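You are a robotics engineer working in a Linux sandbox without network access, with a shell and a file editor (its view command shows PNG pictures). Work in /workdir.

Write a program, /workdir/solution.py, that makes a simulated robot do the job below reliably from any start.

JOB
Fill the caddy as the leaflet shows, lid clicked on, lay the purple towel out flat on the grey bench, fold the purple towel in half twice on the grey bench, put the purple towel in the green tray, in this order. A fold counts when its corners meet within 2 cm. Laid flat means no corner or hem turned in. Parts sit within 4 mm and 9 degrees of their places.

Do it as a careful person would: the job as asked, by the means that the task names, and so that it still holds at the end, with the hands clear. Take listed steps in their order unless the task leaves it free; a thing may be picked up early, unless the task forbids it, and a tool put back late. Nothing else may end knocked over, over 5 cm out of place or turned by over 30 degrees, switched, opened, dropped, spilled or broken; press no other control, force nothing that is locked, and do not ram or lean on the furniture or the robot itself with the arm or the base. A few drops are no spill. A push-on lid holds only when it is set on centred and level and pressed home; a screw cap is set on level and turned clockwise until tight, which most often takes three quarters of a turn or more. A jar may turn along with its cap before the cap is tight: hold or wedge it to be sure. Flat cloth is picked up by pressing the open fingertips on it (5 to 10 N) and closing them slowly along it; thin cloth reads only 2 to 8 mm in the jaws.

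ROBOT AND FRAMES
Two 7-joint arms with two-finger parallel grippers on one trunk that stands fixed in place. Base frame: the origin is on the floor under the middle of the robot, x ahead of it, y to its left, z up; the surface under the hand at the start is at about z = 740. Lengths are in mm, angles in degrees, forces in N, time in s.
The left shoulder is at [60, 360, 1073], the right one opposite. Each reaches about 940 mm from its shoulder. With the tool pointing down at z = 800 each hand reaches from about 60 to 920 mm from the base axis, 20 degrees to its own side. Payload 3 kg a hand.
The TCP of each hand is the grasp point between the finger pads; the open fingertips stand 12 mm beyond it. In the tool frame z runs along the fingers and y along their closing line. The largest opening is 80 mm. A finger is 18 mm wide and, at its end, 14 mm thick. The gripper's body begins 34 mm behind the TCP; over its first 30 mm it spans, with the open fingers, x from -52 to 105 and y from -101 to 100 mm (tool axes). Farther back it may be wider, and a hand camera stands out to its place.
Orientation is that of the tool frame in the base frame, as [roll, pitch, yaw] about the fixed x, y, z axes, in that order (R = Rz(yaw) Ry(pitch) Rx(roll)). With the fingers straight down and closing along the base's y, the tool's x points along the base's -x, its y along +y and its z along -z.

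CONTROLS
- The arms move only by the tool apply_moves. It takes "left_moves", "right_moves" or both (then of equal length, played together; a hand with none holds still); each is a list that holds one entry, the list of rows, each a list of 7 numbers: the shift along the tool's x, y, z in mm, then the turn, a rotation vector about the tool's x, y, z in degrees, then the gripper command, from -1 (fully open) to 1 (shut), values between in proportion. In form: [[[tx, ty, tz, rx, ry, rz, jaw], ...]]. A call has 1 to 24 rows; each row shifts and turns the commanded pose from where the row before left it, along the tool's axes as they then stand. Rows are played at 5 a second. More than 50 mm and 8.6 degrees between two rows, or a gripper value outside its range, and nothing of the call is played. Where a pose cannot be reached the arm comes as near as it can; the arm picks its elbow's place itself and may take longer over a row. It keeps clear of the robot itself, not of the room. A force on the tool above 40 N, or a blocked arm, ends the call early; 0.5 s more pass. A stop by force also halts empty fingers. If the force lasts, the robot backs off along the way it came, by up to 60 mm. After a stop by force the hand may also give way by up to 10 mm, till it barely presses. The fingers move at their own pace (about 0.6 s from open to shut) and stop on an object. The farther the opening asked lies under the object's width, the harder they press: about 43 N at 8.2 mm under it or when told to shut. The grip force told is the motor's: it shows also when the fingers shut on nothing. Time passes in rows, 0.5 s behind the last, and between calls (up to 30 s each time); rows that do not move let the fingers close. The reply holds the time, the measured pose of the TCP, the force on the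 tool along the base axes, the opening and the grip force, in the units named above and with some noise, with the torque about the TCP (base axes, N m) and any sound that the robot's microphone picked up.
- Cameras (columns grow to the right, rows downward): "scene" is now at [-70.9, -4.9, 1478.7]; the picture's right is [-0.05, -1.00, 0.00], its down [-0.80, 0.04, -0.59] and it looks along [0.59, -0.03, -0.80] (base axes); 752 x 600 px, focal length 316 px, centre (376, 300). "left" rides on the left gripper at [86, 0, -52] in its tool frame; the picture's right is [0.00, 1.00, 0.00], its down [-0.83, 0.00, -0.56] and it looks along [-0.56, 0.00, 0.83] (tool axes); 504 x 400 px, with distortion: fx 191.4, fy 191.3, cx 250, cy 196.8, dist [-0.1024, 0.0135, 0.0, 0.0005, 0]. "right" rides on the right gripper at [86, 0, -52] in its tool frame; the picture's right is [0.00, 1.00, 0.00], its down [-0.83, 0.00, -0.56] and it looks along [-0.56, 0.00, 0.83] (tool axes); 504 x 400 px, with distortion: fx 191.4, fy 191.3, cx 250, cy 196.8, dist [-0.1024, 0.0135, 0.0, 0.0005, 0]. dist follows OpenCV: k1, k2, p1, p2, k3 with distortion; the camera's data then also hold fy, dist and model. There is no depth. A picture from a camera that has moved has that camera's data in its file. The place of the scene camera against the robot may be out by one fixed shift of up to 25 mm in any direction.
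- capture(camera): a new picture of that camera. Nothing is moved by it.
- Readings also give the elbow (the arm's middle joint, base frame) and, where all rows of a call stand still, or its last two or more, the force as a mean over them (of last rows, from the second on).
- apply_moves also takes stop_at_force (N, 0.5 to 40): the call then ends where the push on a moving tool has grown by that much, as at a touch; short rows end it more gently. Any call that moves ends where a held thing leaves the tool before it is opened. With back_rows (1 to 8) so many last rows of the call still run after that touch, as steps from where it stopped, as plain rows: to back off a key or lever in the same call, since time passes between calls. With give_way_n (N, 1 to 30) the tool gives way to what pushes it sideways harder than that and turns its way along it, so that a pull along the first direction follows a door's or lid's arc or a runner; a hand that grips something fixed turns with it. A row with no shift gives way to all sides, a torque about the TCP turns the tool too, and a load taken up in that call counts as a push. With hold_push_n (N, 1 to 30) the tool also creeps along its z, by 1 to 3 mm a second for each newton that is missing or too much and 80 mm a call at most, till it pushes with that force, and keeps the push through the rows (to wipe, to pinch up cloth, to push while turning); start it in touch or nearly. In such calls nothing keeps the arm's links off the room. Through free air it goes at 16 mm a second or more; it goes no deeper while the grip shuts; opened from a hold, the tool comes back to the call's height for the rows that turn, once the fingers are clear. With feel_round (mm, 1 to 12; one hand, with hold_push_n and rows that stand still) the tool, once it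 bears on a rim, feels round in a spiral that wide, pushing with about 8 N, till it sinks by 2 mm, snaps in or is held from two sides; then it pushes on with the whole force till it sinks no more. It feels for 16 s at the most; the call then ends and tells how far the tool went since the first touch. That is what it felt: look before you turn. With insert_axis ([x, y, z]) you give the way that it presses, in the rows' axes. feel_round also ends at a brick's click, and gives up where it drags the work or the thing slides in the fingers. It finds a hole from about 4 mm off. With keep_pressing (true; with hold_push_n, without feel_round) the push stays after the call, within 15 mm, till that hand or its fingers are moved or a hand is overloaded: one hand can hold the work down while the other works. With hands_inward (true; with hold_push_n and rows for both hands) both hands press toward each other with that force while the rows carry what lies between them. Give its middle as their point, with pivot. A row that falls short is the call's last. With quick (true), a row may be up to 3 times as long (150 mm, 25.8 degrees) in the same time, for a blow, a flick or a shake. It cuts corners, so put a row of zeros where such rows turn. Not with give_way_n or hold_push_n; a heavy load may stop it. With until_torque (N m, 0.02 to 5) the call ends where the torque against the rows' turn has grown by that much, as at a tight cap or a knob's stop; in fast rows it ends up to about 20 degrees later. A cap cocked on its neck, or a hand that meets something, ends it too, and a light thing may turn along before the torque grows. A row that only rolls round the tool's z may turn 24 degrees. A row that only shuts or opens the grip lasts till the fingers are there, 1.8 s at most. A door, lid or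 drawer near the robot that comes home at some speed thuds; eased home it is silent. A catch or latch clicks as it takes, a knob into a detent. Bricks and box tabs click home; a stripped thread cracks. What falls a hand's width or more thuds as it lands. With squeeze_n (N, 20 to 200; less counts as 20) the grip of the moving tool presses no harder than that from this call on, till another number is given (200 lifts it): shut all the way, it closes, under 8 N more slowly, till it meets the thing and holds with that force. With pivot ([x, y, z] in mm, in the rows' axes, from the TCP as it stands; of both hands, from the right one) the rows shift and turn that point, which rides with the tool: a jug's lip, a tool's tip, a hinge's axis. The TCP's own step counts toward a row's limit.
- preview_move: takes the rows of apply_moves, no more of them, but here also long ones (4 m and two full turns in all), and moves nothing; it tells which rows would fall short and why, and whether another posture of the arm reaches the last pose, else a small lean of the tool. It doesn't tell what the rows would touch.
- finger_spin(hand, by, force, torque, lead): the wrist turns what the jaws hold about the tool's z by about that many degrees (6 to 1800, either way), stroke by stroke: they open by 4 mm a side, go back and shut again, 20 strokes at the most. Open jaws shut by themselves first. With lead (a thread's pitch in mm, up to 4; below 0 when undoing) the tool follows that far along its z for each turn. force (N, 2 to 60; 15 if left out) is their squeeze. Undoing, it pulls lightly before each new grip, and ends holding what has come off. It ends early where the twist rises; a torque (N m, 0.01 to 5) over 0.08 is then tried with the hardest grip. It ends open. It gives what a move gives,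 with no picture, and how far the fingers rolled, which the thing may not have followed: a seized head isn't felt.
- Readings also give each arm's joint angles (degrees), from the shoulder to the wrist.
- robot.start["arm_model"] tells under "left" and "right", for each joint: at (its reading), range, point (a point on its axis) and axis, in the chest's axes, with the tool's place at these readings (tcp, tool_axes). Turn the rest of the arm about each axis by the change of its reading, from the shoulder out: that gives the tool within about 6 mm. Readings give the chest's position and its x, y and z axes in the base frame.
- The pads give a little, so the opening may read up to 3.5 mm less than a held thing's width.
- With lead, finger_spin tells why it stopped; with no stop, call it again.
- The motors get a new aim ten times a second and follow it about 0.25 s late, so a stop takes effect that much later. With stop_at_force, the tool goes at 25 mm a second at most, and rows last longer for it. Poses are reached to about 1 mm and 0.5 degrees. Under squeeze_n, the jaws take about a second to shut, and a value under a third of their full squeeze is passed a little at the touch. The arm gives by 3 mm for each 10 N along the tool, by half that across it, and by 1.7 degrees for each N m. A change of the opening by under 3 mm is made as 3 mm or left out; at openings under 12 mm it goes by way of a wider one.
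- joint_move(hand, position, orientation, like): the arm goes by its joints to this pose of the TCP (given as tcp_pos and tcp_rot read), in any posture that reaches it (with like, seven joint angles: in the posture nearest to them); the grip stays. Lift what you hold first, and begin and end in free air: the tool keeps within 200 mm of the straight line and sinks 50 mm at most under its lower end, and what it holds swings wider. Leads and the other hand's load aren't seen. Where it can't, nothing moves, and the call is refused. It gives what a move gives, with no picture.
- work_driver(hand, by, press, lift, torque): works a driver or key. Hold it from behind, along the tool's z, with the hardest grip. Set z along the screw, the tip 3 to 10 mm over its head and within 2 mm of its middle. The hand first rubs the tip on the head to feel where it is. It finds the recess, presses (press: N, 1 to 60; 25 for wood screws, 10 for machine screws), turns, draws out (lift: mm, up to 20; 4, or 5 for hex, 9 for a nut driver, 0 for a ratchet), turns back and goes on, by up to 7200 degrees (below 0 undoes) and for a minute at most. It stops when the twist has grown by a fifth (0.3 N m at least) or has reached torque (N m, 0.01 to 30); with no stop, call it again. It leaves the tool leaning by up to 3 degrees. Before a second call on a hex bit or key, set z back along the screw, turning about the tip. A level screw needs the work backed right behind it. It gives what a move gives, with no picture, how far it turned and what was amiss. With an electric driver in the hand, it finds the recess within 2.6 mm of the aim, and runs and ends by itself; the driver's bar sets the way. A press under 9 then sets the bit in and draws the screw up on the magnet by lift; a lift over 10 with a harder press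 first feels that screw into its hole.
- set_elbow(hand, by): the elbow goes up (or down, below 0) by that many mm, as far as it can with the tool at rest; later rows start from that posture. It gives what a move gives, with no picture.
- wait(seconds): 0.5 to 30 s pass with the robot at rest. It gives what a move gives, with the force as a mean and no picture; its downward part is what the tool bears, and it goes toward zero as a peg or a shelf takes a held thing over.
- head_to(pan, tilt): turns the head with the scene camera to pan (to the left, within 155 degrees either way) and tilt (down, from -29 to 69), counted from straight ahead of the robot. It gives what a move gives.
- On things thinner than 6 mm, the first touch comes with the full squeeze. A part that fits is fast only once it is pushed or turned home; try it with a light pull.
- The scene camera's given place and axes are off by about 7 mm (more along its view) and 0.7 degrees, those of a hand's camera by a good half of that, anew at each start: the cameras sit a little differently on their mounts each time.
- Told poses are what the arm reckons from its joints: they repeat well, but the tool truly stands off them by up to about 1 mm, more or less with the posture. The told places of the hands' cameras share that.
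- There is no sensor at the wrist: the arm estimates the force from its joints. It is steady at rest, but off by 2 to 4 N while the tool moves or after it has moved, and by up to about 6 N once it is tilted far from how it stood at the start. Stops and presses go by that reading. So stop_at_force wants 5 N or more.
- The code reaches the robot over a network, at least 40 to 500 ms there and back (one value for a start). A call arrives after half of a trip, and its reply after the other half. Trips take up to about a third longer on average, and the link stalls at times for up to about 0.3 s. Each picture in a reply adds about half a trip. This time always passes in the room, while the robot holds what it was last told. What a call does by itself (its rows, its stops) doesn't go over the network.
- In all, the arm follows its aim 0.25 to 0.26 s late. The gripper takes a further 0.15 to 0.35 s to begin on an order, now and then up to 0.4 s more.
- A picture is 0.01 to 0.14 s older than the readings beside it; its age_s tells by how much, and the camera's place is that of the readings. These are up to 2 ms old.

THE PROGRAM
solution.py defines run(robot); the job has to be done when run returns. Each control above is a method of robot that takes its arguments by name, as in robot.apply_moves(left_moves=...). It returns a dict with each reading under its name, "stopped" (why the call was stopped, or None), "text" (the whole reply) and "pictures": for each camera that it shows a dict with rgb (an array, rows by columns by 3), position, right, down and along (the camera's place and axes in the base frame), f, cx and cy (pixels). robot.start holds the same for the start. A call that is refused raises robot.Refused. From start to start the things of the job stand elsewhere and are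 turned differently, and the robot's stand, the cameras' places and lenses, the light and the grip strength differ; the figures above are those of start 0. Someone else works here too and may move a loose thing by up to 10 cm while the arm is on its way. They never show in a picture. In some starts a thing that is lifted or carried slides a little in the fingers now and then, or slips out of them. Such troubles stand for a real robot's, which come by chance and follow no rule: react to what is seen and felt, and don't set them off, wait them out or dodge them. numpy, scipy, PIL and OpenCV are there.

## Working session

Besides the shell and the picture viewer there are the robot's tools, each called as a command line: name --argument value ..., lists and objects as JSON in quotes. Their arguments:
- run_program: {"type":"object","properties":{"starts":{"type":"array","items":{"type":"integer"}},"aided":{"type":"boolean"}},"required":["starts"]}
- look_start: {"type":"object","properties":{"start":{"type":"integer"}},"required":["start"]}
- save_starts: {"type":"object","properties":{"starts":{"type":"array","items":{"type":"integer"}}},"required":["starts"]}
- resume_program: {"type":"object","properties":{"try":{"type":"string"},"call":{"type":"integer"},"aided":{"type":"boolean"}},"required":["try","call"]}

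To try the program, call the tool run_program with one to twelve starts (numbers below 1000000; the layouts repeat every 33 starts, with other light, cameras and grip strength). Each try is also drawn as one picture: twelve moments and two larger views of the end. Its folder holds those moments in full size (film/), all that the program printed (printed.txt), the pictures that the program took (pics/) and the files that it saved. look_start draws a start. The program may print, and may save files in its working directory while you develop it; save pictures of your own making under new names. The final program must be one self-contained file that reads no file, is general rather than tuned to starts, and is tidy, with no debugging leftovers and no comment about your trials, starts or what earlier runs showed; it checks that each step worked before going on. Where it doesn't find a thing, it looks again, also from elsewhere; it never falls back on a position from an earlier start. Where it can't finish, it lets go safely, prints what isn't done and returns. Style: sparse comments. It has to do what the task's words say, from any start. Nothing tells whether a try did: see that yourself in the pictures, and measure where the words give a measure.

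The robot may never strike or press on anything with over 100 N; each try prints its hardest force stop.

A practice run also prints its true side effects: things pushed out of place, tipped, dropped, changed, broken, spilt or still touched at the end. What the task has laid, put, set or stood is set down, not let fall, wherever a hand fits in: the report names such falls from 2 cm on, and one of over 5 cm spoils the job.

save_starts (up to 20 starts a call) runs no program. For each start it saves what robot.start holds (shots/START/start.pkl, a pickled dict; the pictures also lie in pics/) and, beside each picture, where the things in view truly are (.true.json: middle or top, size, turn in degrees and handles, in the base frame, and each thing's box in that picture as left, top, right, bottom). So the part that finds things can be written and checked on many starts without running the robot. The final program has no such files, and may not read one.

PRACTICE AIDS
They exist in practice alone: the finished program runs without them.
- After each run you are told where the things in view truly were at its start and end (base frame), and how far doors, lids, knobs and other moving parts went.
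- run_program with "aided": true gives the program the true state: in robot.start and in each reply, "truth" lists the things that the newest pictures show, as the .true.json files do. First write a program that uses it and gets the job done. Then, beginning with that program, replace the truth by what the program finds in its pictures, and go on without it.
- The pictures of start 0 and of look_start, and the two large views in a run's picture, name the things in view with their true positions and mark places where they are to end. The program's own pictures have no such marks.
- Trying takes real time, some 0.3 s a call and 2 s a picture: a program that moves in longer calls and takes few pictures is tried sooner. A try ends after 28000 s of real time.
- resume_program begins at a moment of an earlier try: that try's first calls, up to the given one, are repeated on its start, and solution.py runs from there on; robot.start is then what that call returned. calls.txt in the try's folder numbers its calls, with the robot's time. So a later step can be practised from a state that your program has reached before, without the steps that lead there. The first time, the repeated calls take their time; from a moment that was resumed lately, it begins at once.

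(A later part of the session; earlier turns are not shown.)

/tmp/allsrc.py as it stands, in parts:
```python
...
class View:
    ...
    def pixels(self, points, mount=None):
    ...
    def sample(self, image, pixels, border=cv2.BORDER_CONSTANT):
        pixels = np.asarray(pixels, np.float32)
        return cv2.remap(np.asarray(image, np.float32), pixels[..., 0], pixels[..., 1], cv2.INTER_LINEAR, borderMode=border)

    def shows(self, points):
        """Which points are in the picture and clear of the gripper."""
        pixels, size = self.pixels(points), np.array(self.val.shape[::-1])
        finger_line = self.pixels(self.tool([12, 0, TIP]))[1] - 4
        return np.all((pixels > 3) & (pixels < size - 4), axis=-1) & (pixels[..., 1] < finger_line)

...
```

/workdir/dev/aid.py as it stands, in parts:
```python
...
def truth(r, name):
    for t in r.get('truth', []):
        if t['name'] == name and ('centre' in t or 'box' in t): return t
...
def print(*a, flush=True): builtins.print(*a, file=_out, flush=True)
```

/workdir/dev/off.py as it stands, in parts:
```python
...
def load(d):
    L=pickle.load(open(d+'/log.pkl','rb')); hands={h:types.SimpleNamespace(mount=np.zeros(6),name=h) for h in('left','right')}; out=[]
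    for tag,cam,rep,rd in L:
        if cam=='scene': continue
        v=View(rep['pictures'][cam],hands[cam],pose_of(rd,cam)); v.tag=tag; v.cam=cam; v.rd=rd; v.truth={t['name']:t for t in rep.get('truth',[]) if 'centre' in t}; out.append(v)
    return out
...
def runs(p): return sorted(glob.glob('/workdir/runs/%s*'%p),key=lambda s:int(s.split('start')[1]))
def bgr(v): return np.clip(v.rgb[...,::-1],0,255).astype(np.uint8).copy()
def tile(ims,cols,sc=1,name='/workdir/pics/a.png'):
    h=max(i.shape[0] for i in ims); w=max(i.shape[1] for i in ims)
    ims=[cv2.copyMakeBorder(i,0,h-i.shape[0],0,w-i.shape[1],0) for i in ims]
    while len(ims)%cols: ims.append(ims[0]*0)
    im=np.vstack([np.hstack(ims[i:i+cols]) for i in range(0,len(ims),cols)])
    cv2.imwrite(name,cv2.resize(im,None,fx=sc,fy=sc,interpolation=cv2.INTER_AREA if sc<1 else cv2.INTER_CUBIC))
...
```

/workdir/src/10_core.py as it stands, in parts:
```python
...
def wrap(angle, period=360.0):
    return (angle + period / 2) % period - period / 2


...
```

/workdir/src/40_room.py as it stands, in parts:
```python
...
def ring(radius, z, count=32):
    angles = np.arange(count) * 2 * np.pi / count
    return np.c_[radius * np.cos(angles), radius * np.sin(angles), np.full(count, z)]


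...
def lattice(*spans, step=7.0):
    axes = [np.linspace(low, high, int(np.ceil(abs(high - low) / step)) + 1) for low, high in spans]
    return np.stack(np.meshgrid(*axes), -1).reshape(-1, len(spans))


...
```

run_program --starts '[1,3,6,9,17,20,27,32]' --aided true

```text
start 1: the program crashed; ended at 104 s after 81 calls; force stops 0; side effects: none; picture: runs/018_start1/film.png
truly, at the start (base frame, mm): hand cream jar middle [460.0, -186.0, 765.0], turned -140.0 degrees; nail oil bottle middle [390.0, -272.0, 781.0], turned 7.0 degrees; sanding block middle [296.0, -214.0, 760.0], turned -22.0 degrees; nail file middle [316.0, -275.0, 805.0], turned -90.0 degrees; cuticle stick middle [317.0, -312.0, 805.0], turned -90.0 degrees; dotting pen middle [318.0, -352.0, 806.0], turned -90.0 degrees; dusting brush middle [474.0, -287.0, 787.0], turned 163.0 degrees; cream jar lid middle [388.0, -213.0, 754.0], turned -90.0 degrees; purple towel middle [444.0, 48.0, 754.0], its own corners [[460.0, 60.0, 743.0], [557.0, -28.0, 746.0], [390.0, -109.0, 743.0], [325.0, 146.0, 743.0]], 48% lying open; grey bench top [648.0, 52.0, 740.0], turned -90.0 degrees; green tray top [421.0, 373.0, 744.0], turned -103.0 degrees; wooden caddy middle [558.0, -253.0, 762.0], turned -90.0 degrees; caddy work board middle [453.0, -253.0, 755.0], turned -90.0 degrees; caddy leaflet middle [795.0, 15.0, 873.0], turned -105.0 degrees; green tray middle [421.0, 373.0, 749.0], turned -103.0 degrees; laundry bin middle [801.0, -373.0, 770.0], turned -70.0 degrees
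truly, at the end (base frame, mm): hand cream jar middle [538.0, -183.0, 781.0], turned -129.0 degrees; nail oil bottle middle [390.0, -272.0, 781.0], turned 6.0 degrees; sanding block middle [538.0, -314.0, 776.0], turned -90.0 degrees; nail file middle [316.0, -275.0, 805.0], turned -90.0 degrees; cuticle stick middle [317.0, -312.0, 805.0], turned -90.0 degrees; dotting pen middle [318.0, -352.0, 806.0], turned -90.0 degrees; dusting brush middle [474.0, -288.0, 787.0], turned 163.0 degrees; cream jar lid middle [538.0, -183.0, 799.0], turned -90.0 degrees; purple towel middle [444.0, 48.0, 754.0], its own corners [[460.0, 60.0, 743.0], [557.0, -28.0, 746.0], [390.0, -109.0, 743.0], [325.0, 146.0, 743.0]], 48% lying open; grey bench top [648.0, 52.0, 740.0], turned -90.0 degrees; green tray top [421.0, 373.0, 744.0], turned -103.0 degrees; wooden caddy middle [558.0, -254.0, 762.0], turned -90.0 degrees; caddy work board middle [454.0, -254.0, 755.0], turned -90.0 degrees; green tray middle [421.0, 373.0, 749.0], turned -103.0 degrees; laundry bin middle [801.0, -373.0, 770.0], turned -70.0 degrees; caddy leaflet middle [795.0, 15.0, 873.0], turned -105.0 degrees
Traceback (most recent call last):
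  File "solution.py", line 623, in run
    room.travel(R, above(room, R, part.pose([0, 0, part.height]), pick.R, 100)); snap(R, n + ' above'); tell(part, 'above')
    ~~~~~~~~~~~^^^^^^^^^^^^^^^^^^^^^^^^^^^^^^^^^^^^^^^^^^^^^^^^^^^^^^^^^^^^^^^^
  File "solution.py", line 460, in travel
    raise Trouble(f"the {hand.name} hand cannot reach {goal.p.round()}")
<run_path>.Trouble: the right hand cannot reach [ 305. -259.  887.]

start 3: the program crashed; ended at 188 s after 114 calls; force stops 0; side effects: none; picture: runs/018_start3/film.png
truly, at the start (base frame, mm): hand cream jar middle [324.0, -325.0, 765.0], turned 42.0 degrees; nail oil bottle middle [464.0, -378.0, 781.0], turned 76.0 degrees; sanding block middle [277.0, -195.0, 752.0], turned -120.0 degrees; nail file middle [316.0, -375.0, 805.0], turned -90.0 degrees; cuticle stick middle [316.0, -412.0, 805.0], turned -90.0 degrees; dotting pen middle [318.0, -452.0, 806.0], turned -90.0 degrees; dusting brush middle [470.0, -326.0, 787.0], turned 6.0 degrees; cream jar lid middle [388.0, -313.0, 754.0], turned -90.0 degrees; purple towel middle [444.0, -52.0, 754.0], its own corners [[460.0, -40.0, 743.0], [557.0, -128.0, 746.0], [390.0, -209.0, 743.0], [326.0, 46.0, 743.0]], 48% lying open; grey bench top [648.0, -48.0, 740.0], turned -90.0 degrees; green tray top [424.0, 226.0, 744.0], turned -107.0 degrees; wooden caddy middle [558.0, -353.0, 762.0], turned -90.0 degrees; caddy work board middle [453.0, -353.0, 755.0], turned -90.0 degrees; green tray middle [424.0, 226.0, 749.0], turned -107.0 degrees; caddy leaflet middle [749.0, 5.0, 873.0], turned -98.0 degrees
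truly, at the end (base frame, mm): hand cream jar middle [541.0, -280.0, 781.0], turned 31.0 degrees; nail oil bottle middle [540.0, -341.0, 797.0], turned -91.0 degrees; sanding block middle [538.0, -420.0, 782.0], turned 89.0 degrees; nail file middle [318.0, -376.0, 805.0], turned -90.0 degrees; cuticle stick middle [319.0, -410.0, 805.0], turned -90.0 degrees; dotting pen middle [321.0, -453.0, 806.0], turned -90.0 degrees; dusting brush middle [473.0, -327.0, 787.0], turned 6.0 degrees; cream jar lid middle [541.0, -280.0, 799.0], turned -91.0 degrees; purple towel middle [444.0, -52.0, 754.0], its own corners [[460.0, -40.0, 743.0], [557.0, -128.0, 746.0], [390.0, -209.0, 743.0], [326.0, 46.0, 743.0]], 48% lying open; grey bench top [648.0, -48.0, 740.0], turned -90.0 degrees; green tray top [424.0, 226.0, 744.0], turned -107.0 degrees; caddy work board middle [456.0, -354.0, 755.0], turned -90.0 degrees; wooden caddy middle [560.0, -353.0, 762.0], turned -91.0 degrees; green tray middle [424.0, 226.0, 749.0], turned -107.0 degrees; pink t-shirt middle [762.0, 385.0, 775.0], its own corners (two of the hem, then the upper outer ends) [[786.0, 325.0, 741.0], [739.0, 376.0, 741.0], [772.0, 493.0, 741.0], [801.0, 410.0, 741.0]], the middle of its top edge [784.0, 401.0, 817.0], 17% lying open; laundry bin middle [801.0, -449.0, 770.0], turned -55.0 degrees
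Traceback (most recent call last):
  File "solution.py", line 623, in run
    room.travel(R, above(room, R, part.pose([0, 0, part.height]), pick.R, 100)); snap(R, n + ' above'); tell(part, 'above')
    ~~~~~~~~~~~^^^^^^^^^^^^^^^^^^^^^^^^^^^^^^^^^^^^^^^^^^^^^^^^^^^^^^^^^^^^^^^^
  File "solution.py", line 460, in travel
    raise Trouble(f"the {hand.name} hand cannot reach {goal.p.round()}")
<run_path>.Trouble: the right hand cannot reach [ 271. -326.  932.]

start 6: the program ran to its end; ended at 327 s after 204 calls; force stops 0; side effects: none; picture: runs/018_start6/film.png
truly, at the start (base frame, mm): hand cream jar middle [453.0, -173.0, 765.0], turned -90.0 degrees; nail oil bottle middle [364.0, -278.0, 781.0], turned -79.0 degrees; sanding block middle [319.0, -104.0, 756.0], turned -133.0 degrees; nail file middle [316.0, -275.0, 805.0], turned -90.0 degrees; cuticle stick middle [316.0, -312.0, 805.0], turned -90.0 degrees; dotting pen middle [318.0, -352.0, 806.0], turned -90.0 degrees; dusting brush middle [356.0, -327.0, 787.0], turned -89.0 degrees; cream jar lid middle [388.0, -213.0, 754.0], turned -90.0 degrees; purple towel middle [444.0, 48.0, 754.0], its own corners [[460.0, 60.0, 743.0], [557.0, -28.0, 746.0], [390.0, -109.0, 743.0], [326.0, 146.0, 743.0]], 48% lying open; grey bench top [648.0, 52.0, 740.0], turned -90.0 degrees; green tray top [423.0, 317.0, 744.0], turned -112.0 degrees; wooden caddy middle [558.0, -253.0, 762.0], turned -90.0 degrees; caddy leaflet middle [787.0, 70.0, 873.0], turned -100.0 degrees; caddy work board middle [453.0, -253.0, 755.0], turned -90.0 degrees; green tray middle [423.0, 317.0, 749.0], turned -112.0 degrees
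truly, at the end (base frame, mm): hand cream jar middle [536.0, -176.0, 781.0], turned -89.0 degrees; nail oil bottle middle [536.0, -236.0, 797.0], turned -91.0 degrees; sanding block middle [537.0, -311.0, 782.0], turned -89.0 degrees; nail file middle [581.0, -170.0, 807.0], turned -89.0 degrees; cuticle stick middle [544.0, -213.0, 779.0], turned -113.0 degrees; dotting pen middle [585.0, -263.0, 808.0], turned -89.0 degrees; dusting brush middle [582.0, -333.0, 815.0], turned -90.0 degrees; cream jar lid middle [536.0, -176.0, 799.0], turned -91.0 degrees; purple towel middle [444.0, 48.0, 754.0], its own corners [[460.0, 60.0, 743.0], [557.0, -28.0, 746.0], [390.0, -109.0, 743.0], [326.0, 146.0, 743.0]], 48% lying open; grey bench top [648.0, 52.0, 740.0], turned -90.0 degrees; green tray top [423.0, 317.0, 744.0], turned -112.0 degrees; wooden caddy middle [556.0, -247.0, 762.0], turned -89.0 degrees; caddy work board middle [458.0, -247.0, 755.0], turned -91.0 degrees; green tray middle [423.0, 317.0, 749.0], turned -112.0 degrees; laundry bin middle [817.0, -314.0, 770.0], turned -73.0 degrees; caddy leaflet middle [787.0, 70.0, 873.0], turned -100.0 degrees

start 9: the program crashed; ended at 164 s after 104 calls; force stops 0; side effects: none; picture: runs/018_start9/film.png
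truly, at the start (base frame, mm): hand cream jar middle [453.0, -273.0, 765.0], turned -90.0 degrees; nail oil bottle middle [365.0, -389.0, 781.0], turned 89.0 degrees; sanding block middle [296.0, -218.0, 758.0], turned -74.0 degrees; nail file middle [316.0, -375.0, 805.0], turned -90.0 degrees; cuticle stick middle [317.0, -412.0, 805.0], turned -90.0 degrees; dotting pen middle [318.0, -452.0, 806.0], turned -90.0 degrees; dusting brush middle [414.0, -426.0, 787.0], turned -76.0 degrees; cream jar lid middle [388.0, -313.0, 754.0], turned -90.0 degrees; purple towel middle [444.0, -52.0, 754.0], its own corners [[460.0, -40.0, 743.0], [557.0, -128.0, 746.0], [390.0, -209.0, 743.0], [326.0, 46.0, 743.0]], 48% lying open; grey bench top [648.0, -48.0, 740.0], turned -90.0 degrees; green tray top [400.0, 242.0, 744.0], turned -95.0 degrees; wooden caddy middle [558.0, -353.0, 762.0], turned -90.0 degrees; caddy work board middle [453.0, -353.0, 755.0], turned -90.0 degrees; green tray middle [400.0, 242.0, 749.0], turned -95.0 degrees; caddy leaflet middle [787.0, -46.0, 873.0], turned -82.0 degrees; laundry bin middle [776.0, -425.0, 770.0], turned -89.0 degrees
truly, at the end (base frame, mm): hand cream jar middle [538.0, -281.0, 781.0], turned -86.0 degrees; nail oil bottle middle [538.0, -342.0, 797.0], turned -90.0 degrees; sanding block middle [540.0, -414.0, 781.0], turned -90.0 degrees; nail file middle [316.0, -375.0, 805.0], turned -90.0 degrees; cuticle stick middle [317.0, -412.0, 805.0], turned -90.0 degrees; dotting pen middle [318.0, -452.0, 806.0], turned -90.0 degrees; dusting brush middle [414.0, -426.0, 787.0], turned -76.0 degrees; cream jar lid middle [538.0, -281.0, 799.0], turned 0.0 degrees; purple towel middle [444.0, -52.0, 754.0], its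 own corners [[460.0, -40.0, 743.0], [557.0, -128.0, 746.0], [390.0, -209.0, 743.0], [326.0, 46.0, 743.0]], 48% lying open; grey bench top [648.0, -48.0, 740.0], turned -90.0 degrees; green tray top [400.0, 242.0, 744.0], turned -95.0 degrees; caddy work board middle [453.0, -353.0, 755.0], turned -90.0 degrees; wooden caddy middle [558.0, -353.0, 762.0], turned -90.0 degrees; green tray middle [400.0, 242.0, 749.0], turned -95.0 degrees; laundry bin middle [776.0, -425.0, 770.0], turned -89.0 degrees; pink t-shirt middle [762.0, 386.0, 775.0], its own corners (two of the hem, then the upper outer ends) [[786.0, 326.0, 741.0], [739.0, 376.0, 741.0], [772.0, 493.0, 741.0], [800.0, 410.0, 741.0]], the middle of its top edge [783.0, 402.0, 817.0], 17% lying open
Traceback (most recent call last):
  File "solution.py", line 623, in run
    room.travel(R, above(room, R, part.pose([0, 0, part.height]), pick.R, 100)); snap(R, n + ' above'); tell(part, 'above')
    ~~~~~~~~~~~^^^^^^^^^^^^^^^^^^^^^^^^^^^^^^^^^^^^^^^^^^^^^^^^^^^^^^^^^^^^^^^^
  File "solution.py", line 460, in travel
    raise Trouble(f"the {hand.name} hand cannot reach {goal.p.round()}")
<run_path>.Trouble: the right hand cannot reach [ 269. -328.  932.]

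start 17: the program ran to its end; ended at 232 s after 189 calls; force stops 0; side effects: none; picture: runs/018_start17/film.png
truly, at the start (base frame, mm): hand cream jar middle [453.0, -173.0, 765.0], turned -90.0 degrees; nail oil bottle middle [353.0, -300.0, 781.0], turned 117.0 degrees; sanding block middle [297.0, -181.0, 760.0], turned 110.0 degrees; nail file middle [316.0, -275.0, 805.0], turned -90.0 degrees; cuticle stick middle [316.0, -312.0, 805.0], turned -90.0 degrees; dotting pen middle [318.0, -352.0, 806.0], turned -90.0 degrees; dusting brush middle [407.0, -291.0, 787.0], turned 65.0 degrees; cream jar lid middle [377.0, -199.0, 754.0], turned 147.0 degrees; purple towel middle [444.0, 48.0, 754.0], its own corners [[460.0, 60.0, 743.0], [557.0, -28.0, 746.0], [390.0, -109.0, 743.0], [326.0, 146.0, 743.0]], 48% lying open; grey bench top [648.0, 52.0, 740.0], turned -90.0 degrees; green tray top [476.0, 382.0, 744.0], turned -108.0 degrees; caddy work board middle [453.0, -253.0, 755.0], turned -90.0 degrees; wooden caddy middle [558.0, -253.0, 762.0], turned -90.0 degrees; caddy leaflet middle [816.0, -7.0, 873.0], turned -75.0 degrees; green tray middle [476.0, 382.0, 749.0], turned -108.0 degrees
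truly, at the end (base frame, mm): hand cream jar middle [538.0, -179.0, 781.0], turned -102.0 degrees; nail oil bottle middle [536.0, -239.0, 797.0], turned -90.0 degrees; sanding block middle [536.0, -312.0, 781.0], turned 90.0 degrees; nail file middle [583.0, -173.0, 807.0], turned -90.0 degrees; cuticle stick middle [584.0, -220.0, 807.0], turned -90.0 degrees; dotting pen middle [584.0, -268.0, 808.0], turned -151.0 degrees; dusting brush middle [584.0, -324.0, 803.0], turned 89.0 degrees; cream jar lid middle [538.0, -179.0, 799.0], turned -150.0 degrees; purple towel middle [444.0, 48.0, 754.0], its own corners [[460.0, 60.0, 743.0], [557.0, -28.0, 746.0], [390.0, -109.0, 743.0], [326.0, 146.0, 743.0]], 48% lying open; grey bench top [648.0, 52.0, 740.0], turned -90.0 degrees; green tray top [476.0, 382.0, 744.0], turned -108.0 degrees; wooden caddy middle [557.0, -252.0, 762.0], turned -90.0 degrees; caddy work board middle [453.0, -252.0, 755.0], turned -90.0 degrees; green tray middle [476.0, 382.0, 749.0], turned -108.0 degrees; laundry bin middle [803.0, -402.0, 770.0], turned -94.0 degrees; caddy leaflet middle [816.0, -7.0, 873.0], turned -75.0 degrees

start 20: the program ran to its end; ended at 284 s after 201 calls; force stops 0; side effects: none; picture: runs/018_start20/film.png
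truly, at the start (base frame, mm): hand cream jar middle [389.0, -154.0, 765.0], turned 94.0 degrees; nail oil bottle middle [409.0, -219.0, 781.0], turned 161.0 degrees; sanding block middle [301.0, -173.0, 760.0], turned -134.0 degrees; nail file middle [316.0, -275.0, 805.0], turned -90.0 degrees; cuticle stick middle [317.0, -312.0, 805.0], turned -90.0 degrees; dotting pen middle [318.0, -352.0, 806.0], turned -90.0 degrees; dusting brush middle [395.0, -286.0, 787.0], turned -137.0 degrees; cream jar lid middle [464.0, -189.0, 754.0], turned 72.0 degrees; purple towel middle [444.0, 48.0, 754.0], its own corners [[460.0, 60.0, 743.0], [557.0, -28.0, 746.0], [390.0, -109.0, 743.0], [325.0, 146.0, 743.0]], 48% lying open; grey bench top [648.0, 52.0, 740.0], turned -90.0 degrees; green tray top [455.0, 329.0, 744.0], turned -58.0 degrees; wooden caddy middle [558.0, -253.0, 762.0], turned -90.0 degrees; green tray middle [455.0, 329.0, 749.0], turned -58.0 degrees; caddy work board middle [453.0, -253.0, 755.0], turned -90.0 degrees; caddy leaflet middle [820.0, -39.0, 873.0], turned -96.0 degrees; laundry bin middle [828.0, -381.0, 770.0], turned -91.0 degrees
truly, at the end (base frame, mm): hand cream jar middle [537.0, -176.0, 781.0], turned 108.0 degrees; nail oil bottle middle [537.0, -237.0, 797.0], turned -90.0 degrees; sanding block middle [537.0, -308.0, 782.0], turned -90.0 degrees; nail file middle [582.0, -170.0, 807.0], turned -90.0 degrees; cuticle stick middle [580.0, -221.0, 807.0], turned -90.0 degrees; dotting pen middle [593.0, -208.0, 780.0], turned 170.0 degrees; dusting brush middle [584.0, -321.0, 803.0], turned -121.0 degrees; cream jar lid middle [537.0, -177.0, 800.0], turned 76.0 degrees; purple towel middle [444.0, 48.0, 754.0], its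 own corners [[460.0, 60.0, 743.0], [557.0, -28.0, 746.0], [390.0, -109.0, 743.0], [325.0, 146.0, 743.0]], 48% lying open; grey bench top [648.0, 52.0, 740.0], turned -90.0 degrees; green tray top [455.0, 329.0, 744.0], turned -58.0 degrees; wooden caddy middle [557.0, -249.0, 762.0], turned -90.0 degrees; caddy work board middle [453.0, -250.0, 755.0], turned -90.0 degrees; green tray middle [455.0, 329.0, 749.0], turned -58.0 degrees; laundry bin middle [828.0, -381.0, 770.0], turned -91.0 degrees; caddy leaflet middle [820.0, -39.0, 873.0], turned -96.0 degrees

start 27: the program crashed; ended at 94 s after 74 calls; force stops 0; side effects: ct block is still touched; picture: runs/018_start27/film.png
truly, at the start (base frame, mm): hand cream jar middle [418.0, -259.0, 765.0], turned 179.0 degrees; nail oil bottle middle [453.0, -348.0, 781.0], turned -90.0 degrees; sanding block middle [323.0, -285.0, 760.0], turned -90.0 degrees; nail file middle [316.0, -375.0, 805.0], turned -90.0 degrees; cuticle stick middle [317.0, -412.0, 805.0], turned -90.0 degrees; dotting pen middle [318.0, -452.0, 806.0], turned -90.0 degrees; dusting brush middle [367.0, -401.0, 787.0], turned 69.0 degrees; cream jar lid middle [388.0, -313.0, 754.0], turned -90.0 degrees; purple towel middle [444.0, -52.0, 754.0], its own corners [[460.0, -40.0, 743.0], [557.0, -128.0, 746.0], [390.0, -209.0, 743.0], [326.0, 46.0, 743.0]], 48% lying open; grey bench top [648.0, -48.0, 740.0], turned -90.0 degrees; green tray top [430.0, 278.0, 744.0], turned -89.0 degrees; caddy leaflet middle [783.0, -108.0, 873.0], turned -93.0 degrees; wooden caddy middle [558.0, -353.0, 762.0], turned -90.0 degrees; caddy work board middle [453.0, -353.0, 755.0], turned -90.0 degrees; green tray middle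 [430.0, 278.0, 749.0], turned -89.0 degrees
truly, at the end (base frame, mm): hand cream jar middle [538.0, -281.0, 781.0], turned 149.0 degrees; nail oil bottle middle [453.0, -348.0, 781.0], turned -90.0 degrees; sanding block middle [323.0, -286.0, 852.0], turned -90.0 degrees; nail file middle [316.0, -375.0, 805.0], turned -90.0 degrees; cuticle stick middle [317.0, -412.0, 805.0], turned -90.0 degrees; dotting pen middle [318.0, -452.0, 806.0], turned -90.0 degrees; dusting brush middle [367.0, -401.0, 787.0], turned 69.0 degrees; cream jar lid middle [538.0, -281.0, 799.0], turned -90.0 degrees; purple towel middle [444.0, -52.0, 754.0], its own corners [[460.0, -40.0, 743.0], [557.0, -128.0, 746.0], [390.0, -209.0, 743.0], [326.0, 46.0, 743.0]], 48% lying open; grey bench top [648.0, -48.0, 740.0], turned -90.0 degrees; green tray top [430.0, 278.0, 744.0], turned -89.0 degrees; caddy work board middle [453.0, -353.0, 755.0], turned -90.0 degrees; green tray middle [430.0, 278.0, 749.0], turned -89.0 degrees; wooden caddy middle [558.0, -354.0, 762.0], turned -90.0 degrees; pink t-shirt middle [762.0, 386.0, 775.0], its own corners (two of the hem, then the upper outer ends) [[786.0, 326.0, 741.0], [739.0, 376.0, 741.0], [772.0, 493.0, 741.0], [800.0, 410.0, 741.0]], the middle of its top edge [783.0, 402.0, 817.0], 17% lying open
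Traceback (most recent call last):
  File "solution.py", line 635, in run
    r = room.travel(R, over, [put], load=load, margin=12, mm=30)
  File "solution.py", line 464, in travel
    replies.append(hand.swing(over, q))
                   ~~~~~~~~~~^^^^^^^^^
  File "solution.py", line 244, in swing
    reply = self.rig.call("joint_move", hand=self.name, position=goal.p.tolist(), orientation=rotation.tolist(), like=like.tolist())
  File "solution.py", line 525, in _traced
    r = _call(self, control, **kw)
  File "solution.py", line 257, in call
    reply = getattr(self.robot, control)(**arguments)
Refused: it found no way there; nothing moved

start 32: the program crashed; ended at 108 s after 84 calls; force stops 0; side effects: none; picture: runs/018_start32/film.png
truly, at the start (base frame, mm): hand cream jar middle [453.0, -342.0, 765.0], turned -22.0 degrees; nail oil bottle middle [388.0, -456.0, 781.0], turned 19.0 degrees; sanding block middle [299.0, -366.0, 760.0], turned -42.0 degrees; nail file middle [316.0, -425.0, 805.0], turned -90.0 degrees; cuticle stick middle [317.0, -462.0, 805.0], turned -90.0 degrees; dotting pen middle [318.0, -502.0, 806.0], turned -90.0 degrees; dusting brush middle [467.0, -488.0, 787.0], turned -110.0 degrees; cream jar lid middle [388.0, -363.0, 754.0], turned -90.0 degrees; purple towel middle [444.0, -102.0, 754.0], its own corners [[460.0, -90.0, 743.0], [557.0, -178.0, 746.0], [390.0, -259.0, 743.0], [326.0, -4.0, 743.0]], 48% lying open; grey bench top [648.0, -98.0, 740.0], turned -90.0 degrees; green tray top [491.0, 198.0, 744.0], turned -78.0 degrees; caddy leaflet middle [820.0, -145.0, 873.0], turned -91.0 degrees; caddy work board middle [453.0, -403.0, 755.0], turned -90.0 degrees; wooden caddy middle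 [558.0, -403.0, 762.0], turned -90.0 degrees; green tray middle [491.0, 198.0, 749.0], turned -78.0 degrees
truly, at the end (base frame, mm): hand cream jar middle [539.0, -330.0, 781.0], turned -15.0 degrees; nail oil bottle middle [388.0, -456.0, 781.0], turned 19.0 degrees; sanding block middle [537.0, -461.0, 782.0], turned 90.0 degrees; nail file middle [315.0, -425.0, 805.0], turned -90.0 degrees; cuticle stick middle [317.0, -462.0, 805.0], turned -90.0 degrees; dotting pen middle [318.0, -502.0, 806.0], turned -90.0 degrees; dusting brush middle [467.0, -488.0, 787.0], turned -110.0 degrees; cream jar lid middle [539.0, -330.0, 799.0], turned 0.0 degrees; purple towel middle [444.0, -102.0, 754.0], its own corners [[460.0, -90.0, 743.0], [557.0, -178.0, 746.0], [390.0, -259.0, 743.0], [326.0, -4.0, 743.0]], 48% lying open; grey bench top [648.0, -98.0, 740.0], turned -90.0 degrees; green tray top [491.0, 198.0, 744.0], turned -78.0 degrees; wooden caddy middle [558.0, -402.0, 762.0], turned -90.0 degrees; caddy work board middle [453.0, -403.0, 755.0], turned -90.0 degrees; green tray middle [491.0, 198.0, 749.0], turned -78.0 degrees; laundry bin middle [801.0, -532.0, 770.0], turned -74.0 degrees; pink t-shirt middle [762.0, 336.0, 775.0], its own corners (two of the hem, then the upper outer ends) [[786.0, 276.0, 741.0], [739.0, 326.0, 741.0], [772.0, 443.0, 741.0], [800.0, 360.0, 741.0]], the middle of its top edge [783.0, 352.0, 817.0], 17% lying open
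Traceback (most recent call last):
  File "solution.py", line 623, in run
    room.travel(R, above(room, R, part.pose([0, 0, part.height]), pick.R, 100)); snap(R, n + ' above'); tell(part, 'above')
    ~~~~~~~~~~~^^^^^^^^^^^^^^^^^^^^^^^^^^^^^^^^^^^^^^^^^^^^^^^^^^^^^^^^^^^^^^^^
  File "solution.py", line 460, in travel
    raise Trouble(f"the {hand.name} hand cannot reach {goal.p.round()}")
<run_path>.Trouble: the right hand cannot reach [ 302. -462.  888.]
```

```bash
cd /workdir; cat > dev/felt.py <<'E'
import sys,re,glob
for d in sorted(glob.glob('runs/%s*'%sys.argv[1]),key=lambda s:int(s.split('start')[1])):
    print('==',d); line=''
    for l in open(d+'/out.txt'):
        l=l.strip()
        if l.startswith('PLAN'): print(line); line=re.sub(r' +',' ',l.split('took')[0][5:])
        elif l.startswith(('OFF','SUNK','FELT')): line+=' '+re.sub(r' +',' ',l[0]+l[l.index('['):])
        elif l.startswith('TRUE') and (' lifted' in l or ' over' in l): line+=' ih'+re.sub(r' +',' ',l.split('inhand')[1])+'t'+l.split('tilt ')[1].split()[0]
        elif l.startswith('!') and 'changed by as much' not in l and 'snap' not in l: line+=' '+l[:int(sys.argv[2])]
        elif l.startswith(('LOST','MOVED','NO')): line+=' '+l
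    print(line)
E
python3 dev/felt.py 018 90
```

```text
== runs/018_start1

jar 2.6 pick [ 0. 0. -65.] put [ 0. 0. -60.]  ih [ 0.2 0.6 10. ]t0 O[-3. -0.2 0. ] ih [-0.1 0.5 10.1]t0 S[-2.4 -0.3 10.3] ! the right tool went since the first touch: [-0.8, -0.4, -9.0] ! stopped in row 4 (right hand): it sank and bears again, or is held from two sides F[-2.2 -0.7 0.1]
lid 8.7 pick [-14. 19. 74.] put [-14. 19. 74.]  ih [-3.3 -0.3 9.2]t0 O[ 2.9 -0.9 0. ] ih [-2.9 -0.3 8.6]t1 S[ 2.8 -0.3 4.5] ! the right tool went since the first touch: [-3.4, -1.6, -5.6] ! stopped in row 4 (right hand): it sank and bears again, or is held from two sides F[-0.7 -1.8 -1.5]
block 16.0 pick [-25. 37. 65.] put [ 0. 42. 0.]  ih [-10.8 -0.2 13.7]t0 O[1.9 2.4 0. ] ih [-10.7 -0.3 12.5]t0 S[ 2.7 2. -2. ]
bottle 6.8 pick [ 0. 0. 171.] put [ 0. 0. 75.] 
== runs/018_start3

jar 16.0 pick [-8. 21. 41.] put [-6. 21. 30.]  ih [-4.5 0.9 10.6]t0 O[2.6 1.5 0. ] ih [-4.9 0.3 11.4]t1 S[ 2.4 1.1 11.4] ! the right tool went since the first touch: [-1.5, -1.1, -10.6] ! stopped in row 4 (right hand): it sank and bears again, or is held from two sides F[ 0.8 -0.5 0. ]
lid 3.9 pick [ 0. 0. -15.] put [ 0. 0. -15.]  ih [-0.1 1.1 7.9]t0 O[0.2 3. 0. ] ih [-0. 1.1 7.2]t0 S[1.1 3.2 5.8] ! the right tool went since the first touch: [-1.8, -3.0, -5.4] ! stopped in row 4 (right hand): it sank and bears again, or is held from two sides F[-0.8 0. -0.1]
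block 8.9 pick [-6. 11. 60.] put [ 9. 9. -90.]  ih [-3.9 0.6 15.6]t0 O[ 0.9 -2.8 0. ] ih [-2.4 -0.8 15.8]t0 S[ 1.8 -2.7 7.1] ! the right tool went since the first touch: [-2.0, -5.9, -5.6] F[-0.6 -8.4 -1.4]
bottle 6.6 pick [ 0. 0. 61.] put [ -0. -0. -105.]  ih [ 0. 1. 25.1]t0 O[-2.6 -1.5 0. ] ih [ 1.7 -0.8 24.8]t0 S[-2.9 -1. 12.3] ! the right tool went since the first touch: [4.0, -1.1, -11.9] ! stopped in row 4 (right hand): it sank and bears again, or is held from two sides F[ 1.3 -2.1 0. ]
stick 14.5 pick [ 16. -9. 119.] put [ 12. -12. 89.] 
== runs/018_start6

jar 0.0 pick [0. 0. 0.] put [0. 0. 0.]  ih [ 0. 0.3 10.1]t0 O[-2.9 -0.7 0. ] ih [0.4 0.9 9.8]t0 S[-2.2 -0.8 8.9] ! the right tool went since the first touch: [0.4, 6.9, 0.1] F[-1.6 6.4 0.1]
lid 2.4 pick [-2. 12. 15.] put [-2. 12. 15.]  ih [-0.7 0. 9.3]t0 O[-1.7 2.5 0. ] ih [-0.5 0.4 8.1]t0 S[-1.7 2.9 5. ] ! the right tool went since the first touch: [0.9, 2.3, -5.4] ! stopped in row 4 (right hand): it sank and bears again, or is held from two sides F[-0.3 5.3 -0.9]
block 3.6 pick [ 0. 0. 42.] put [ 0. 0. 90.]  ih [ 0.4 0.6 13.1]t1 O[-2. 2.2 0. ] ih [-0.5 0.1 12.9]t1 S[-0.9 2.3 4. ]
bottle 5.4 pick [-8. 21. 40.] put [-6. 21. 30.]  ih [-10.9 0.3 25.3]t1 O[-2.1 2.1 0. ] ih [-11.4 0.8 26.1]t1 S[-2.7 1.7 12.4] ! the right tool went since the first touch: [0.9, 2.7, -11.9] ! stopped in row 4 (right hand): it sank and bears again, or is held from two sides F[-1.8 4.5 0.4]
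stick 17.4 pick [ 12. 20. -60.] put [ 6. 21. -30.]  ih [-14. -0.1 34.6]t8 O[ 3. -0.2 0. ] ih [-14.3 0.6 34.7]t8 S[ 3.4 -0.5 23.2] ! the right tool went since the first touch: [-2.7, -4.8, -1.9] F[ 1.2 -4.9 21.3]
file 4.0 pick [ 0. 12. -1.] put [ 0. 12. 0.]  ih [-7.8 0.6 36.4]t4 O[-2. -2.2 0. ] ih [-7.7 0.5 36.1]t4 S[-2.1 -2.5 24.7] ! the right tool went since the first touch: [-2.2, 6.8, -24.3] ! stopped in row 4 (right hand): it sank and bears again, or is held from two sides F[-4. 4.5 0.2]
brush 1.8 pick [ 0. 12. 0.] put [ 0. 12. 0.]  ih [-6.1 -0.2 27.9]t1 O[-1.4 -2.7 0. ] ih [-6.3 0.9 28.6]t1 S[-0.9 -2.6 11.3] ! the right tool went since the first touch: [-3.3, -5.1, -0.3] F[-3.9 -7.6 11.1]
pen 6.5 pick [ 0. 22. -1.] put [ 0. 22. 0.]  ih [-11.5 0. 28. ]t0 O[-1.4 2.6 0. ] ih [-12.1 0.2 27.6]t0 S[-2.4 3.3 -0.9]
== runs/018_start9

jar 0.0 pick [0. 0. 0.] put [0. 0. 0.]  ih [-0.1 0.5 8.5]t0 O[ 2.1 -2.2 0. ] ih [-0.3 -0.2 9.6]t0 S[ 1.8 -1.5 11.5] ! the right tool went since the first touch: [-1.1, 1.1, -10.4] ! stopped in row 4 (right hand): it sank and bears again, or is held from two sides F[ 0.8 -0.5 0.8]
lid 3.9 pick [ -0. -0. -90.] put [ 0. 0. -0.]  ih [ 0.3 -0.2 7.5]t0 O[-0.7 2.9 0. ] ih [-0.8 -0.6 7.9]t0 S[-0.3 2.7 5.6] ! the right tool went since the first touch: [-0.4, -1.1, -3.9] ! stopped in row 4 (right hand): it sank and bears again, or is held from two sides F[-0.5 1. -0.2]
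block 6.4 pick [-2. 12. 16.] put [ 0. 12. 0.]  ih [-1.9 -0.3 16.8]t2 O[-2.4 -1.8 0. ] ih [-2. -0.1 18.5]t1 S[-1.3 -2.3 -0.1]
bottle 17.7 pick [ 0. 12. -1.] put [-19. 0. 179.]  ih [-6.3 0.3 26.5]t0 O[ 0.5 -3. 0. ] ih [-6.2 0.4 26.2]t0 S[ 1. -2. 10.5] ! the right tool went since the first touch: [0.0, 1.3, -9.9] ! stopped in row 4 (right hand): it sank and bears again, or is held from two sides F[ 0.8 -0.8 0.4]
stick 14.5 pick [ 16. -9. 119.] put [ 12. -12. 89.] 
== runs/018_start17

jar 0.6 pick [ 0. 0. 15.] put [0. 0. 0.]  ih [-0. 0.9 9. ]t0 O[ 1.7 -2.5 0. ] ih [0.2 0.7 9.9]t0 S[ 1.6 -2.3 9.9] ! the right tool went since the first touch: [-0.3, -0.2, -8.9] ! stopped in row 4 (right hand): it sank and bears again, or is held from two sides F[ 0.8 -1.5 -0.1]
lid 3.9 pick [ 0. 0. -78.] put [ 0. 0. -15.]  ih [ 0.3 -0.4 6.8]t0 O[1.6 2.5 0. ] ih [ 0.2 0.5 10.8]t0 S[2.1 2.7 9. ] ! the right tool went since the first touch: [-2.2, -2.7, -5.7] ! stopped in row 4 (right hand): it sank and bears again, or is held from two sides F[ 0. -0.2 3.1]
block 13.1 pick [-7. 42. 19.] put [ 0. 42. -0.]  ih [-10.9 0.4 13.3]t0 O[-2.8 -1.1 0. ] ih [-10.2 1.4 13.5]t0 S[-1.8 -1.1 -1.8]
bottle 12.5 pick [ 0. 12. -3.] put [-16. 4. 149.]  ih [-5.7 0.3 26.1]t1 O[-2. 2.2 0. ] ih [-6.8 0. 25.1]t1 S[-1.9 1.1 10.8] ! the right tool went since the first touch: [0.8, -0.9, -10.9] ! stopped in row 4 (right hand): it sank and bears again, or is held from two sides F[-1. 0.4 -0.3]
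stick 15.3 pick [ 0. 22. 0.] put [ 0. 22. 0.]  ih [-13.5 0.1 33.9]t2 O[0.7 2.9 0. ] ih [-13.5 1. 35. ]t2 S[ 0.8 2.9 23.1] ! the right tool went since the first touch: [-0.6, -1.3, -23.2] ! stopped in row 4 (right hand): it sank and bears again, or is held from two sides F[ 0.3 1.7 -0.4]
file 11.1 pick [ 0. 12. 0.] put [ 0. 12. 0.]  ih [-6.9 0.1 36. ]t3 O[-2.3 2. 0. ] ih [-6.4 1.3 36.6]t3 S[-2. 1.5 0.5]
brush 1.2 pick [0. 0. 5.] put [ 0. 0. 30.]  ih [-0.8 0.5 27. ]t1 O[-2.7 1.3 0. ] ih [-1. 0.3 27.5]t1 S[-2.8 1.1 0.6]
pen 5.7 pick [ 0. 22. 0.] put [ 12. 20. -59.]  ih [-11.6 1. 29.4]t0 O[-2.3 -1.9 0. ] ih [-11.4 0.6 29.6]t0 S[-1.8 -1.5 0.6]
== runs/018_start20

jar 1.0 pick [ 0. 0. -26.] put [ 0. 0. -15.]  ih [ 0. -0.9 9. ]t0 O[-0.6 2.9 0. ] ih [-0.1 -0.3 9.9]t0 S[ 0. 1.4 -0.1]
lid 8.1 pick [ 0. 0. -3.] put [ 0. 0. -0.]  ih [ 0. -0. 7.5]t0 O[-2.9 0.7 0. ] ih [ 0.1 -0. 7.8]t0 S[-3.1 1.8 3.5]
block 8.3 pick [-5. 11. 46.] put [-9. 9. 90.]  ih [-21.9 0.6 11.7]t0 O[2.2 2.1 0. ] ih [-22.8 0. 11.4]t1 S[2.1 0.6 1.3]
bottle 7.5 pick [ 0. 0. -4.] put [ 0. 0. 105.]  ih [-0.3 -0.4 25.7]t0 O[-3. -0.4 0. ] ih [-1.8 0.5 26.1]t0 S[-3. -0.4 12.5] ! the right tool went since the first touch: [2.4, 1.0, -11.8] ! stopped in row 4 (right hand): it sank and bears again, or is held from two sides F[-0.3 0.5 0.6]
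stick 15.3 pick [ 0. 22. 0.] put [ 0. 22. 0.]  ih [-13.5 -0.7 34.8]t1 O[-2.5 1.6 0. ] ih [-13.1 0.5 34.2]t1 S[-1.9 2.2 -0.4]
file 10.2 pick [ 0. 42. 0.] put [ 0. 42. 0.]  ih [-25.4 0.6 28.4]t3 O[2.7 1.3 0. ] ih [-26. -0.1 28. ]t3 S[ 2.5 1.4 24.5] ! the right tool went since the first touch: [-4.7, 0.1, -24.6] ! stopped in row 4 (right hand): it sank and bears again, or is held from two sides F[-2.2 1.8 -0.3]
brush 1.2 pick [ 0. 0. 13.] put [ 0. 0. 30.]  ih [-0.4 0.4 27.4]t0 O[2.4 1.7 0. ] ih [-0.3 0.1 27.1]t0 S[2.3 1.6 9.7] ! the right tool went since the first touch: [-2.1, 5.2, -1.9] F[ 0.6 6.9 -2. ]
pen 6.3 pick [ 3. 22. -15.] put [ 14. 19. -74.]  ih [-12.4 -0.1 27.6]t0 O[ 3. -0.3 0. ] ih [-12.3 -0.2 28.1]t0 S[ 2.9 0.8 23.7] ! the right tool went since the first touch: [1.0, 6.0, -1.9] F[ 4.3 7.1 21.5]
== runs/018_start27

jar 2.4 pick [ 0. 0. 59.] put [ 0. 0. 30.]  ih [-0.3 -1.6 9.9]t0 O[-1. -2.8 0. ] ih [-1. -1.1 10.1]t1 S[-0.3 -1.9 11. ] ! the right tool went since the first touch: [-1.5, 1.8, -10.5] ! stopped in row 4 (right hand): it sank and bears again, or is held from two sides F[-1.9 0. 0.3]
lid 13.6 pick [-2. 12. 15.] put [-2. 12. 15.]  ih [-2.1 -0.6 8.2]t0 O[-1.2 2.8 0. ] ih [-1.2 -0.5 7.9]t0 S[-0.2 2.6 4.7] ! the right tool went since the first touch: [-0.3, -1.4, -5.1] ! stopped in row 4 (right hand): it sank and bears again, or is held from two sides F[-0.8 0.7 -0.9]
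block 18.7 pick [-25. 25. 87.] put [-25. 25. 87.]  ih [-8.3 -0.5 14.9]t1 O[2.2 2.1 0. ]
== runs/018_start32

jar 0.3 pick [ 0. 0. -7.] put [ 0. 0. -0.]  ih [-0.8 -0. 9.8]t0 O[1.6 2.5 0. ] ih [-0.4 -0.6 10. ]t0 S[ 1.7 2.8 11.6] ! the right tool went since the first touch: [-1.6, -0.8, -10.4] ! stopped in row 4 (right hand): it sank and bears again, or is held from two sides F[0.2 1.1 0.3]
lid 4.2 pick [ -0. -0. -105.] put [ 0. 0. -15.]  ih [-0.5 -0.4 7.1]t0 O[-2.7 -1.3 0. ] ih [0.3 0.1 6.2]t0 S[-2. -1.1 5.2] ! the right tool went since the first touch: [1.9, 1.6, -5.6] ! stopped in row 4 (right hand): it sank and bears again, or is held from two sides F[ 0.3 0.7 -0.7]
block 35.2 pick [ 12. 31. -41.] put [-25. 25. 87.]  ih [-25.3 0.3 8. ]t1 O[-2.1 2.1 0. ] ih [-26.1 -0.1 7.4]t1 S[-2.1 1.3 5.1] ! the right tool went since the first touch: [-0.2, 0.1, -5.9] ! stopped in row 4 (right hand): it sank and bears again, or is held from two sides F[-2.2 2.2 -2. ]
bottle 7.6 pick [ -0. -0. -176.] put [ 0. 0. 75.] 
```

```bash
cd /workdir/dev && cat > col.py <<'E'
from off import *
spots={'jar top':('hand cream jar',35,8,'jar'),'lid ring':('cream jar lid',12,-18.5,'lid'),'lid label':('cream jar lid',12,-13,'lid'),'block':('sanding block',24,6,'block'),'cap':('nail oil bottle',66,3,'bottle'),'amber':('nail oil bottle',36,-11,'bottle'),'brush':('dusting brush',74,6,'brush'),'caddy':('wooden caddy',28,0,'')}
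for k,(n,z,r,tg) in spots.items():
    rows=[]
    for d in runs('017')+runs('018'):
        for v in load(d):
            if v.tag in('survey','survey2',tg+' above') and n in v.truth:
                t=v.truth[n]; c=np.array([*t['centre'][:2],t['foot_top_z'][0]+z])
                P=c+ring(abs(r),0) if k!='caddy' else c+lattice((5,15),(-90,90),(0,0))
                if not v.shows(P).all(): continue
                px=v.pixels(P)[None]; rgb=np.median(v.sample(v.rgb,px)[0],0); h=cv2.cvtColor(np.float32(rgb/255)[None,None],cv2.COLOR_RGB2HSV)[0,0]
                rows.append([wrap(h[0]-100)+100 if k!='brush' else wrap(h[0]),h[1]*100,h[2]*100])
    rows=np.array(rows); print(k,len(rows),*[np.percentile(rows[:,i],[0,10,50,90,100]) for i in range(3)])
ims=[]
for d in runs('018'):
    ims+=[bgr(v)[0:260,90:420] for v in load(d) if v.tag=='pins' ]
tile(ims[:15],5,1)
E
python3 col.py; grep -h "TRUE.*\(stick\|file\|pen\|block\) left" ../runs/018*/out.txt | cut -c1-90
```

```text
jar top 35 [20.8 21.7 25.4 34.8 60.7] [ 3.7  8.4 15.  19.8 20.6] [ 64.4  68.7  85.2  98.8 104.2]
lid ring 35 [ 90.3  96.  118.2 130.5 138.3] [10.6 11.6 13.8 18.4 21.4] [28.7 32.8 51.2 58.8 66.3]
lid label 35 [ 34.9  40.8  52.3 106.3 174.1] [ 2.8  3.6  6.7 11.5 12.9] [ 41.2  59.9  79.4  92.7 102.5]
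block 35 [127.9 136.4 144.3 149.7 155.1] [23.7 24.8 26.  28.5 30.4] [30.1 41.  61.1 77.1 85.2]
cap 31 [ -3.8  32.7  41.7  97.4 137.4] [ 1.3  1.7  4.9 30.3 68.4] [ 19.6  41.2  76.   89.2 100. ]
amber 33 [-4.9 26.2 36.9 39.5 40.8] [ 2.  23.8 58.4 63.1 67.7] [22.6 36.2 55.1 64.5 78.6]
brush 27 [-39.6 -30.9 -20.9 -14.9 -11.7] [13.4 14.9 16.5 18.2 18.8] [39.6 42.6 64.3 72.6 73.3]
caddy 12 [34.9 35.1 36.3 36.9 37.8] [42.1 43.8 46.1 48.4 48.6] [49.8 55.7 73.2 76.8 83. ]
  TRUE block left [538.0, -314.0, 776.0] yaw -90.0 tilt 0 [764.0, 788.0] inhand [-32.   -3
  TRUE block left [538.0, -313.0, 781.0] yaw 90.0 tilt 35 [764.0, 797.0] inhand [-32.8   1
  TRUE stick left [584.0, -220.0, 807.0] yaw -90.0 tilt 2 [752.0, 862.0] inhand [-34.7   3
  TRUE file left [583.0, -174.0, 807.0] yaw -90.0 tilt 4 [752.0, 862.0] inhand [-19.3  -0.
  TRUE pen left [584.0, -268.0, 808.0] yaw -151.0 tilt 0 [752.0, 863.0] inhand [-34.8   2.
  TRUE block left [539.0, -310.0, 782.0] yaw -90.0 tilt 10 [764.0, 800.0] inhand [-29.1   
  TRUE stick left [584.0, -221.0, 807.0] yaw -88.0 tilt 2 [752.0, 862.0] inhand [-36.1   0
  TRUE file left [584.0, -174.0, 807.0] yaw -89.0 tilt 2 [752.0, 862.0] inhand [-64.9  -1.
  TRUE pen left [593.0, -208.0, 780.0] yaw 170.0 tilt 90 [775.0, 785.0] inhand [ -4.9  17.
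  TRUE block left [538.0, -420.0, 782.0] yaw 89.0 tilt 11 [764.0, 801.0] inhand [-7.9  2.4
  TRUE block left [537.0, -461.0, 782.0] yaw 90.0 tilt 10 [764.0, 800.0] inhand [-38.4  -1
  TRUE block left [537.0, -310.0, 782.0] yaw -89.0 tilt 10 [764.0, 800.0] inhand [-0.9 -0.
  TRUE stick left [544.0, -212.0, 779.0] yaw -112.0 tilt 90 [775.0, 782.0] inhand [-11.5  
  TRUE file left [581.0, -169.0, 807.0] yaw -89.0 tilt 3 [752.0, 862.0] inhand [-19.2   0.
  TRUE pen left [585.0, -263.0, 808.0] yaw -89.0 tilt 0 [752.0, 863.0] inhand [-37.7   3.2
  TRUE block left [540.0, -414.0, 781.0] yaw -90.0 tilt 50 [764.0, 798.0] inhand [-14.2   
```

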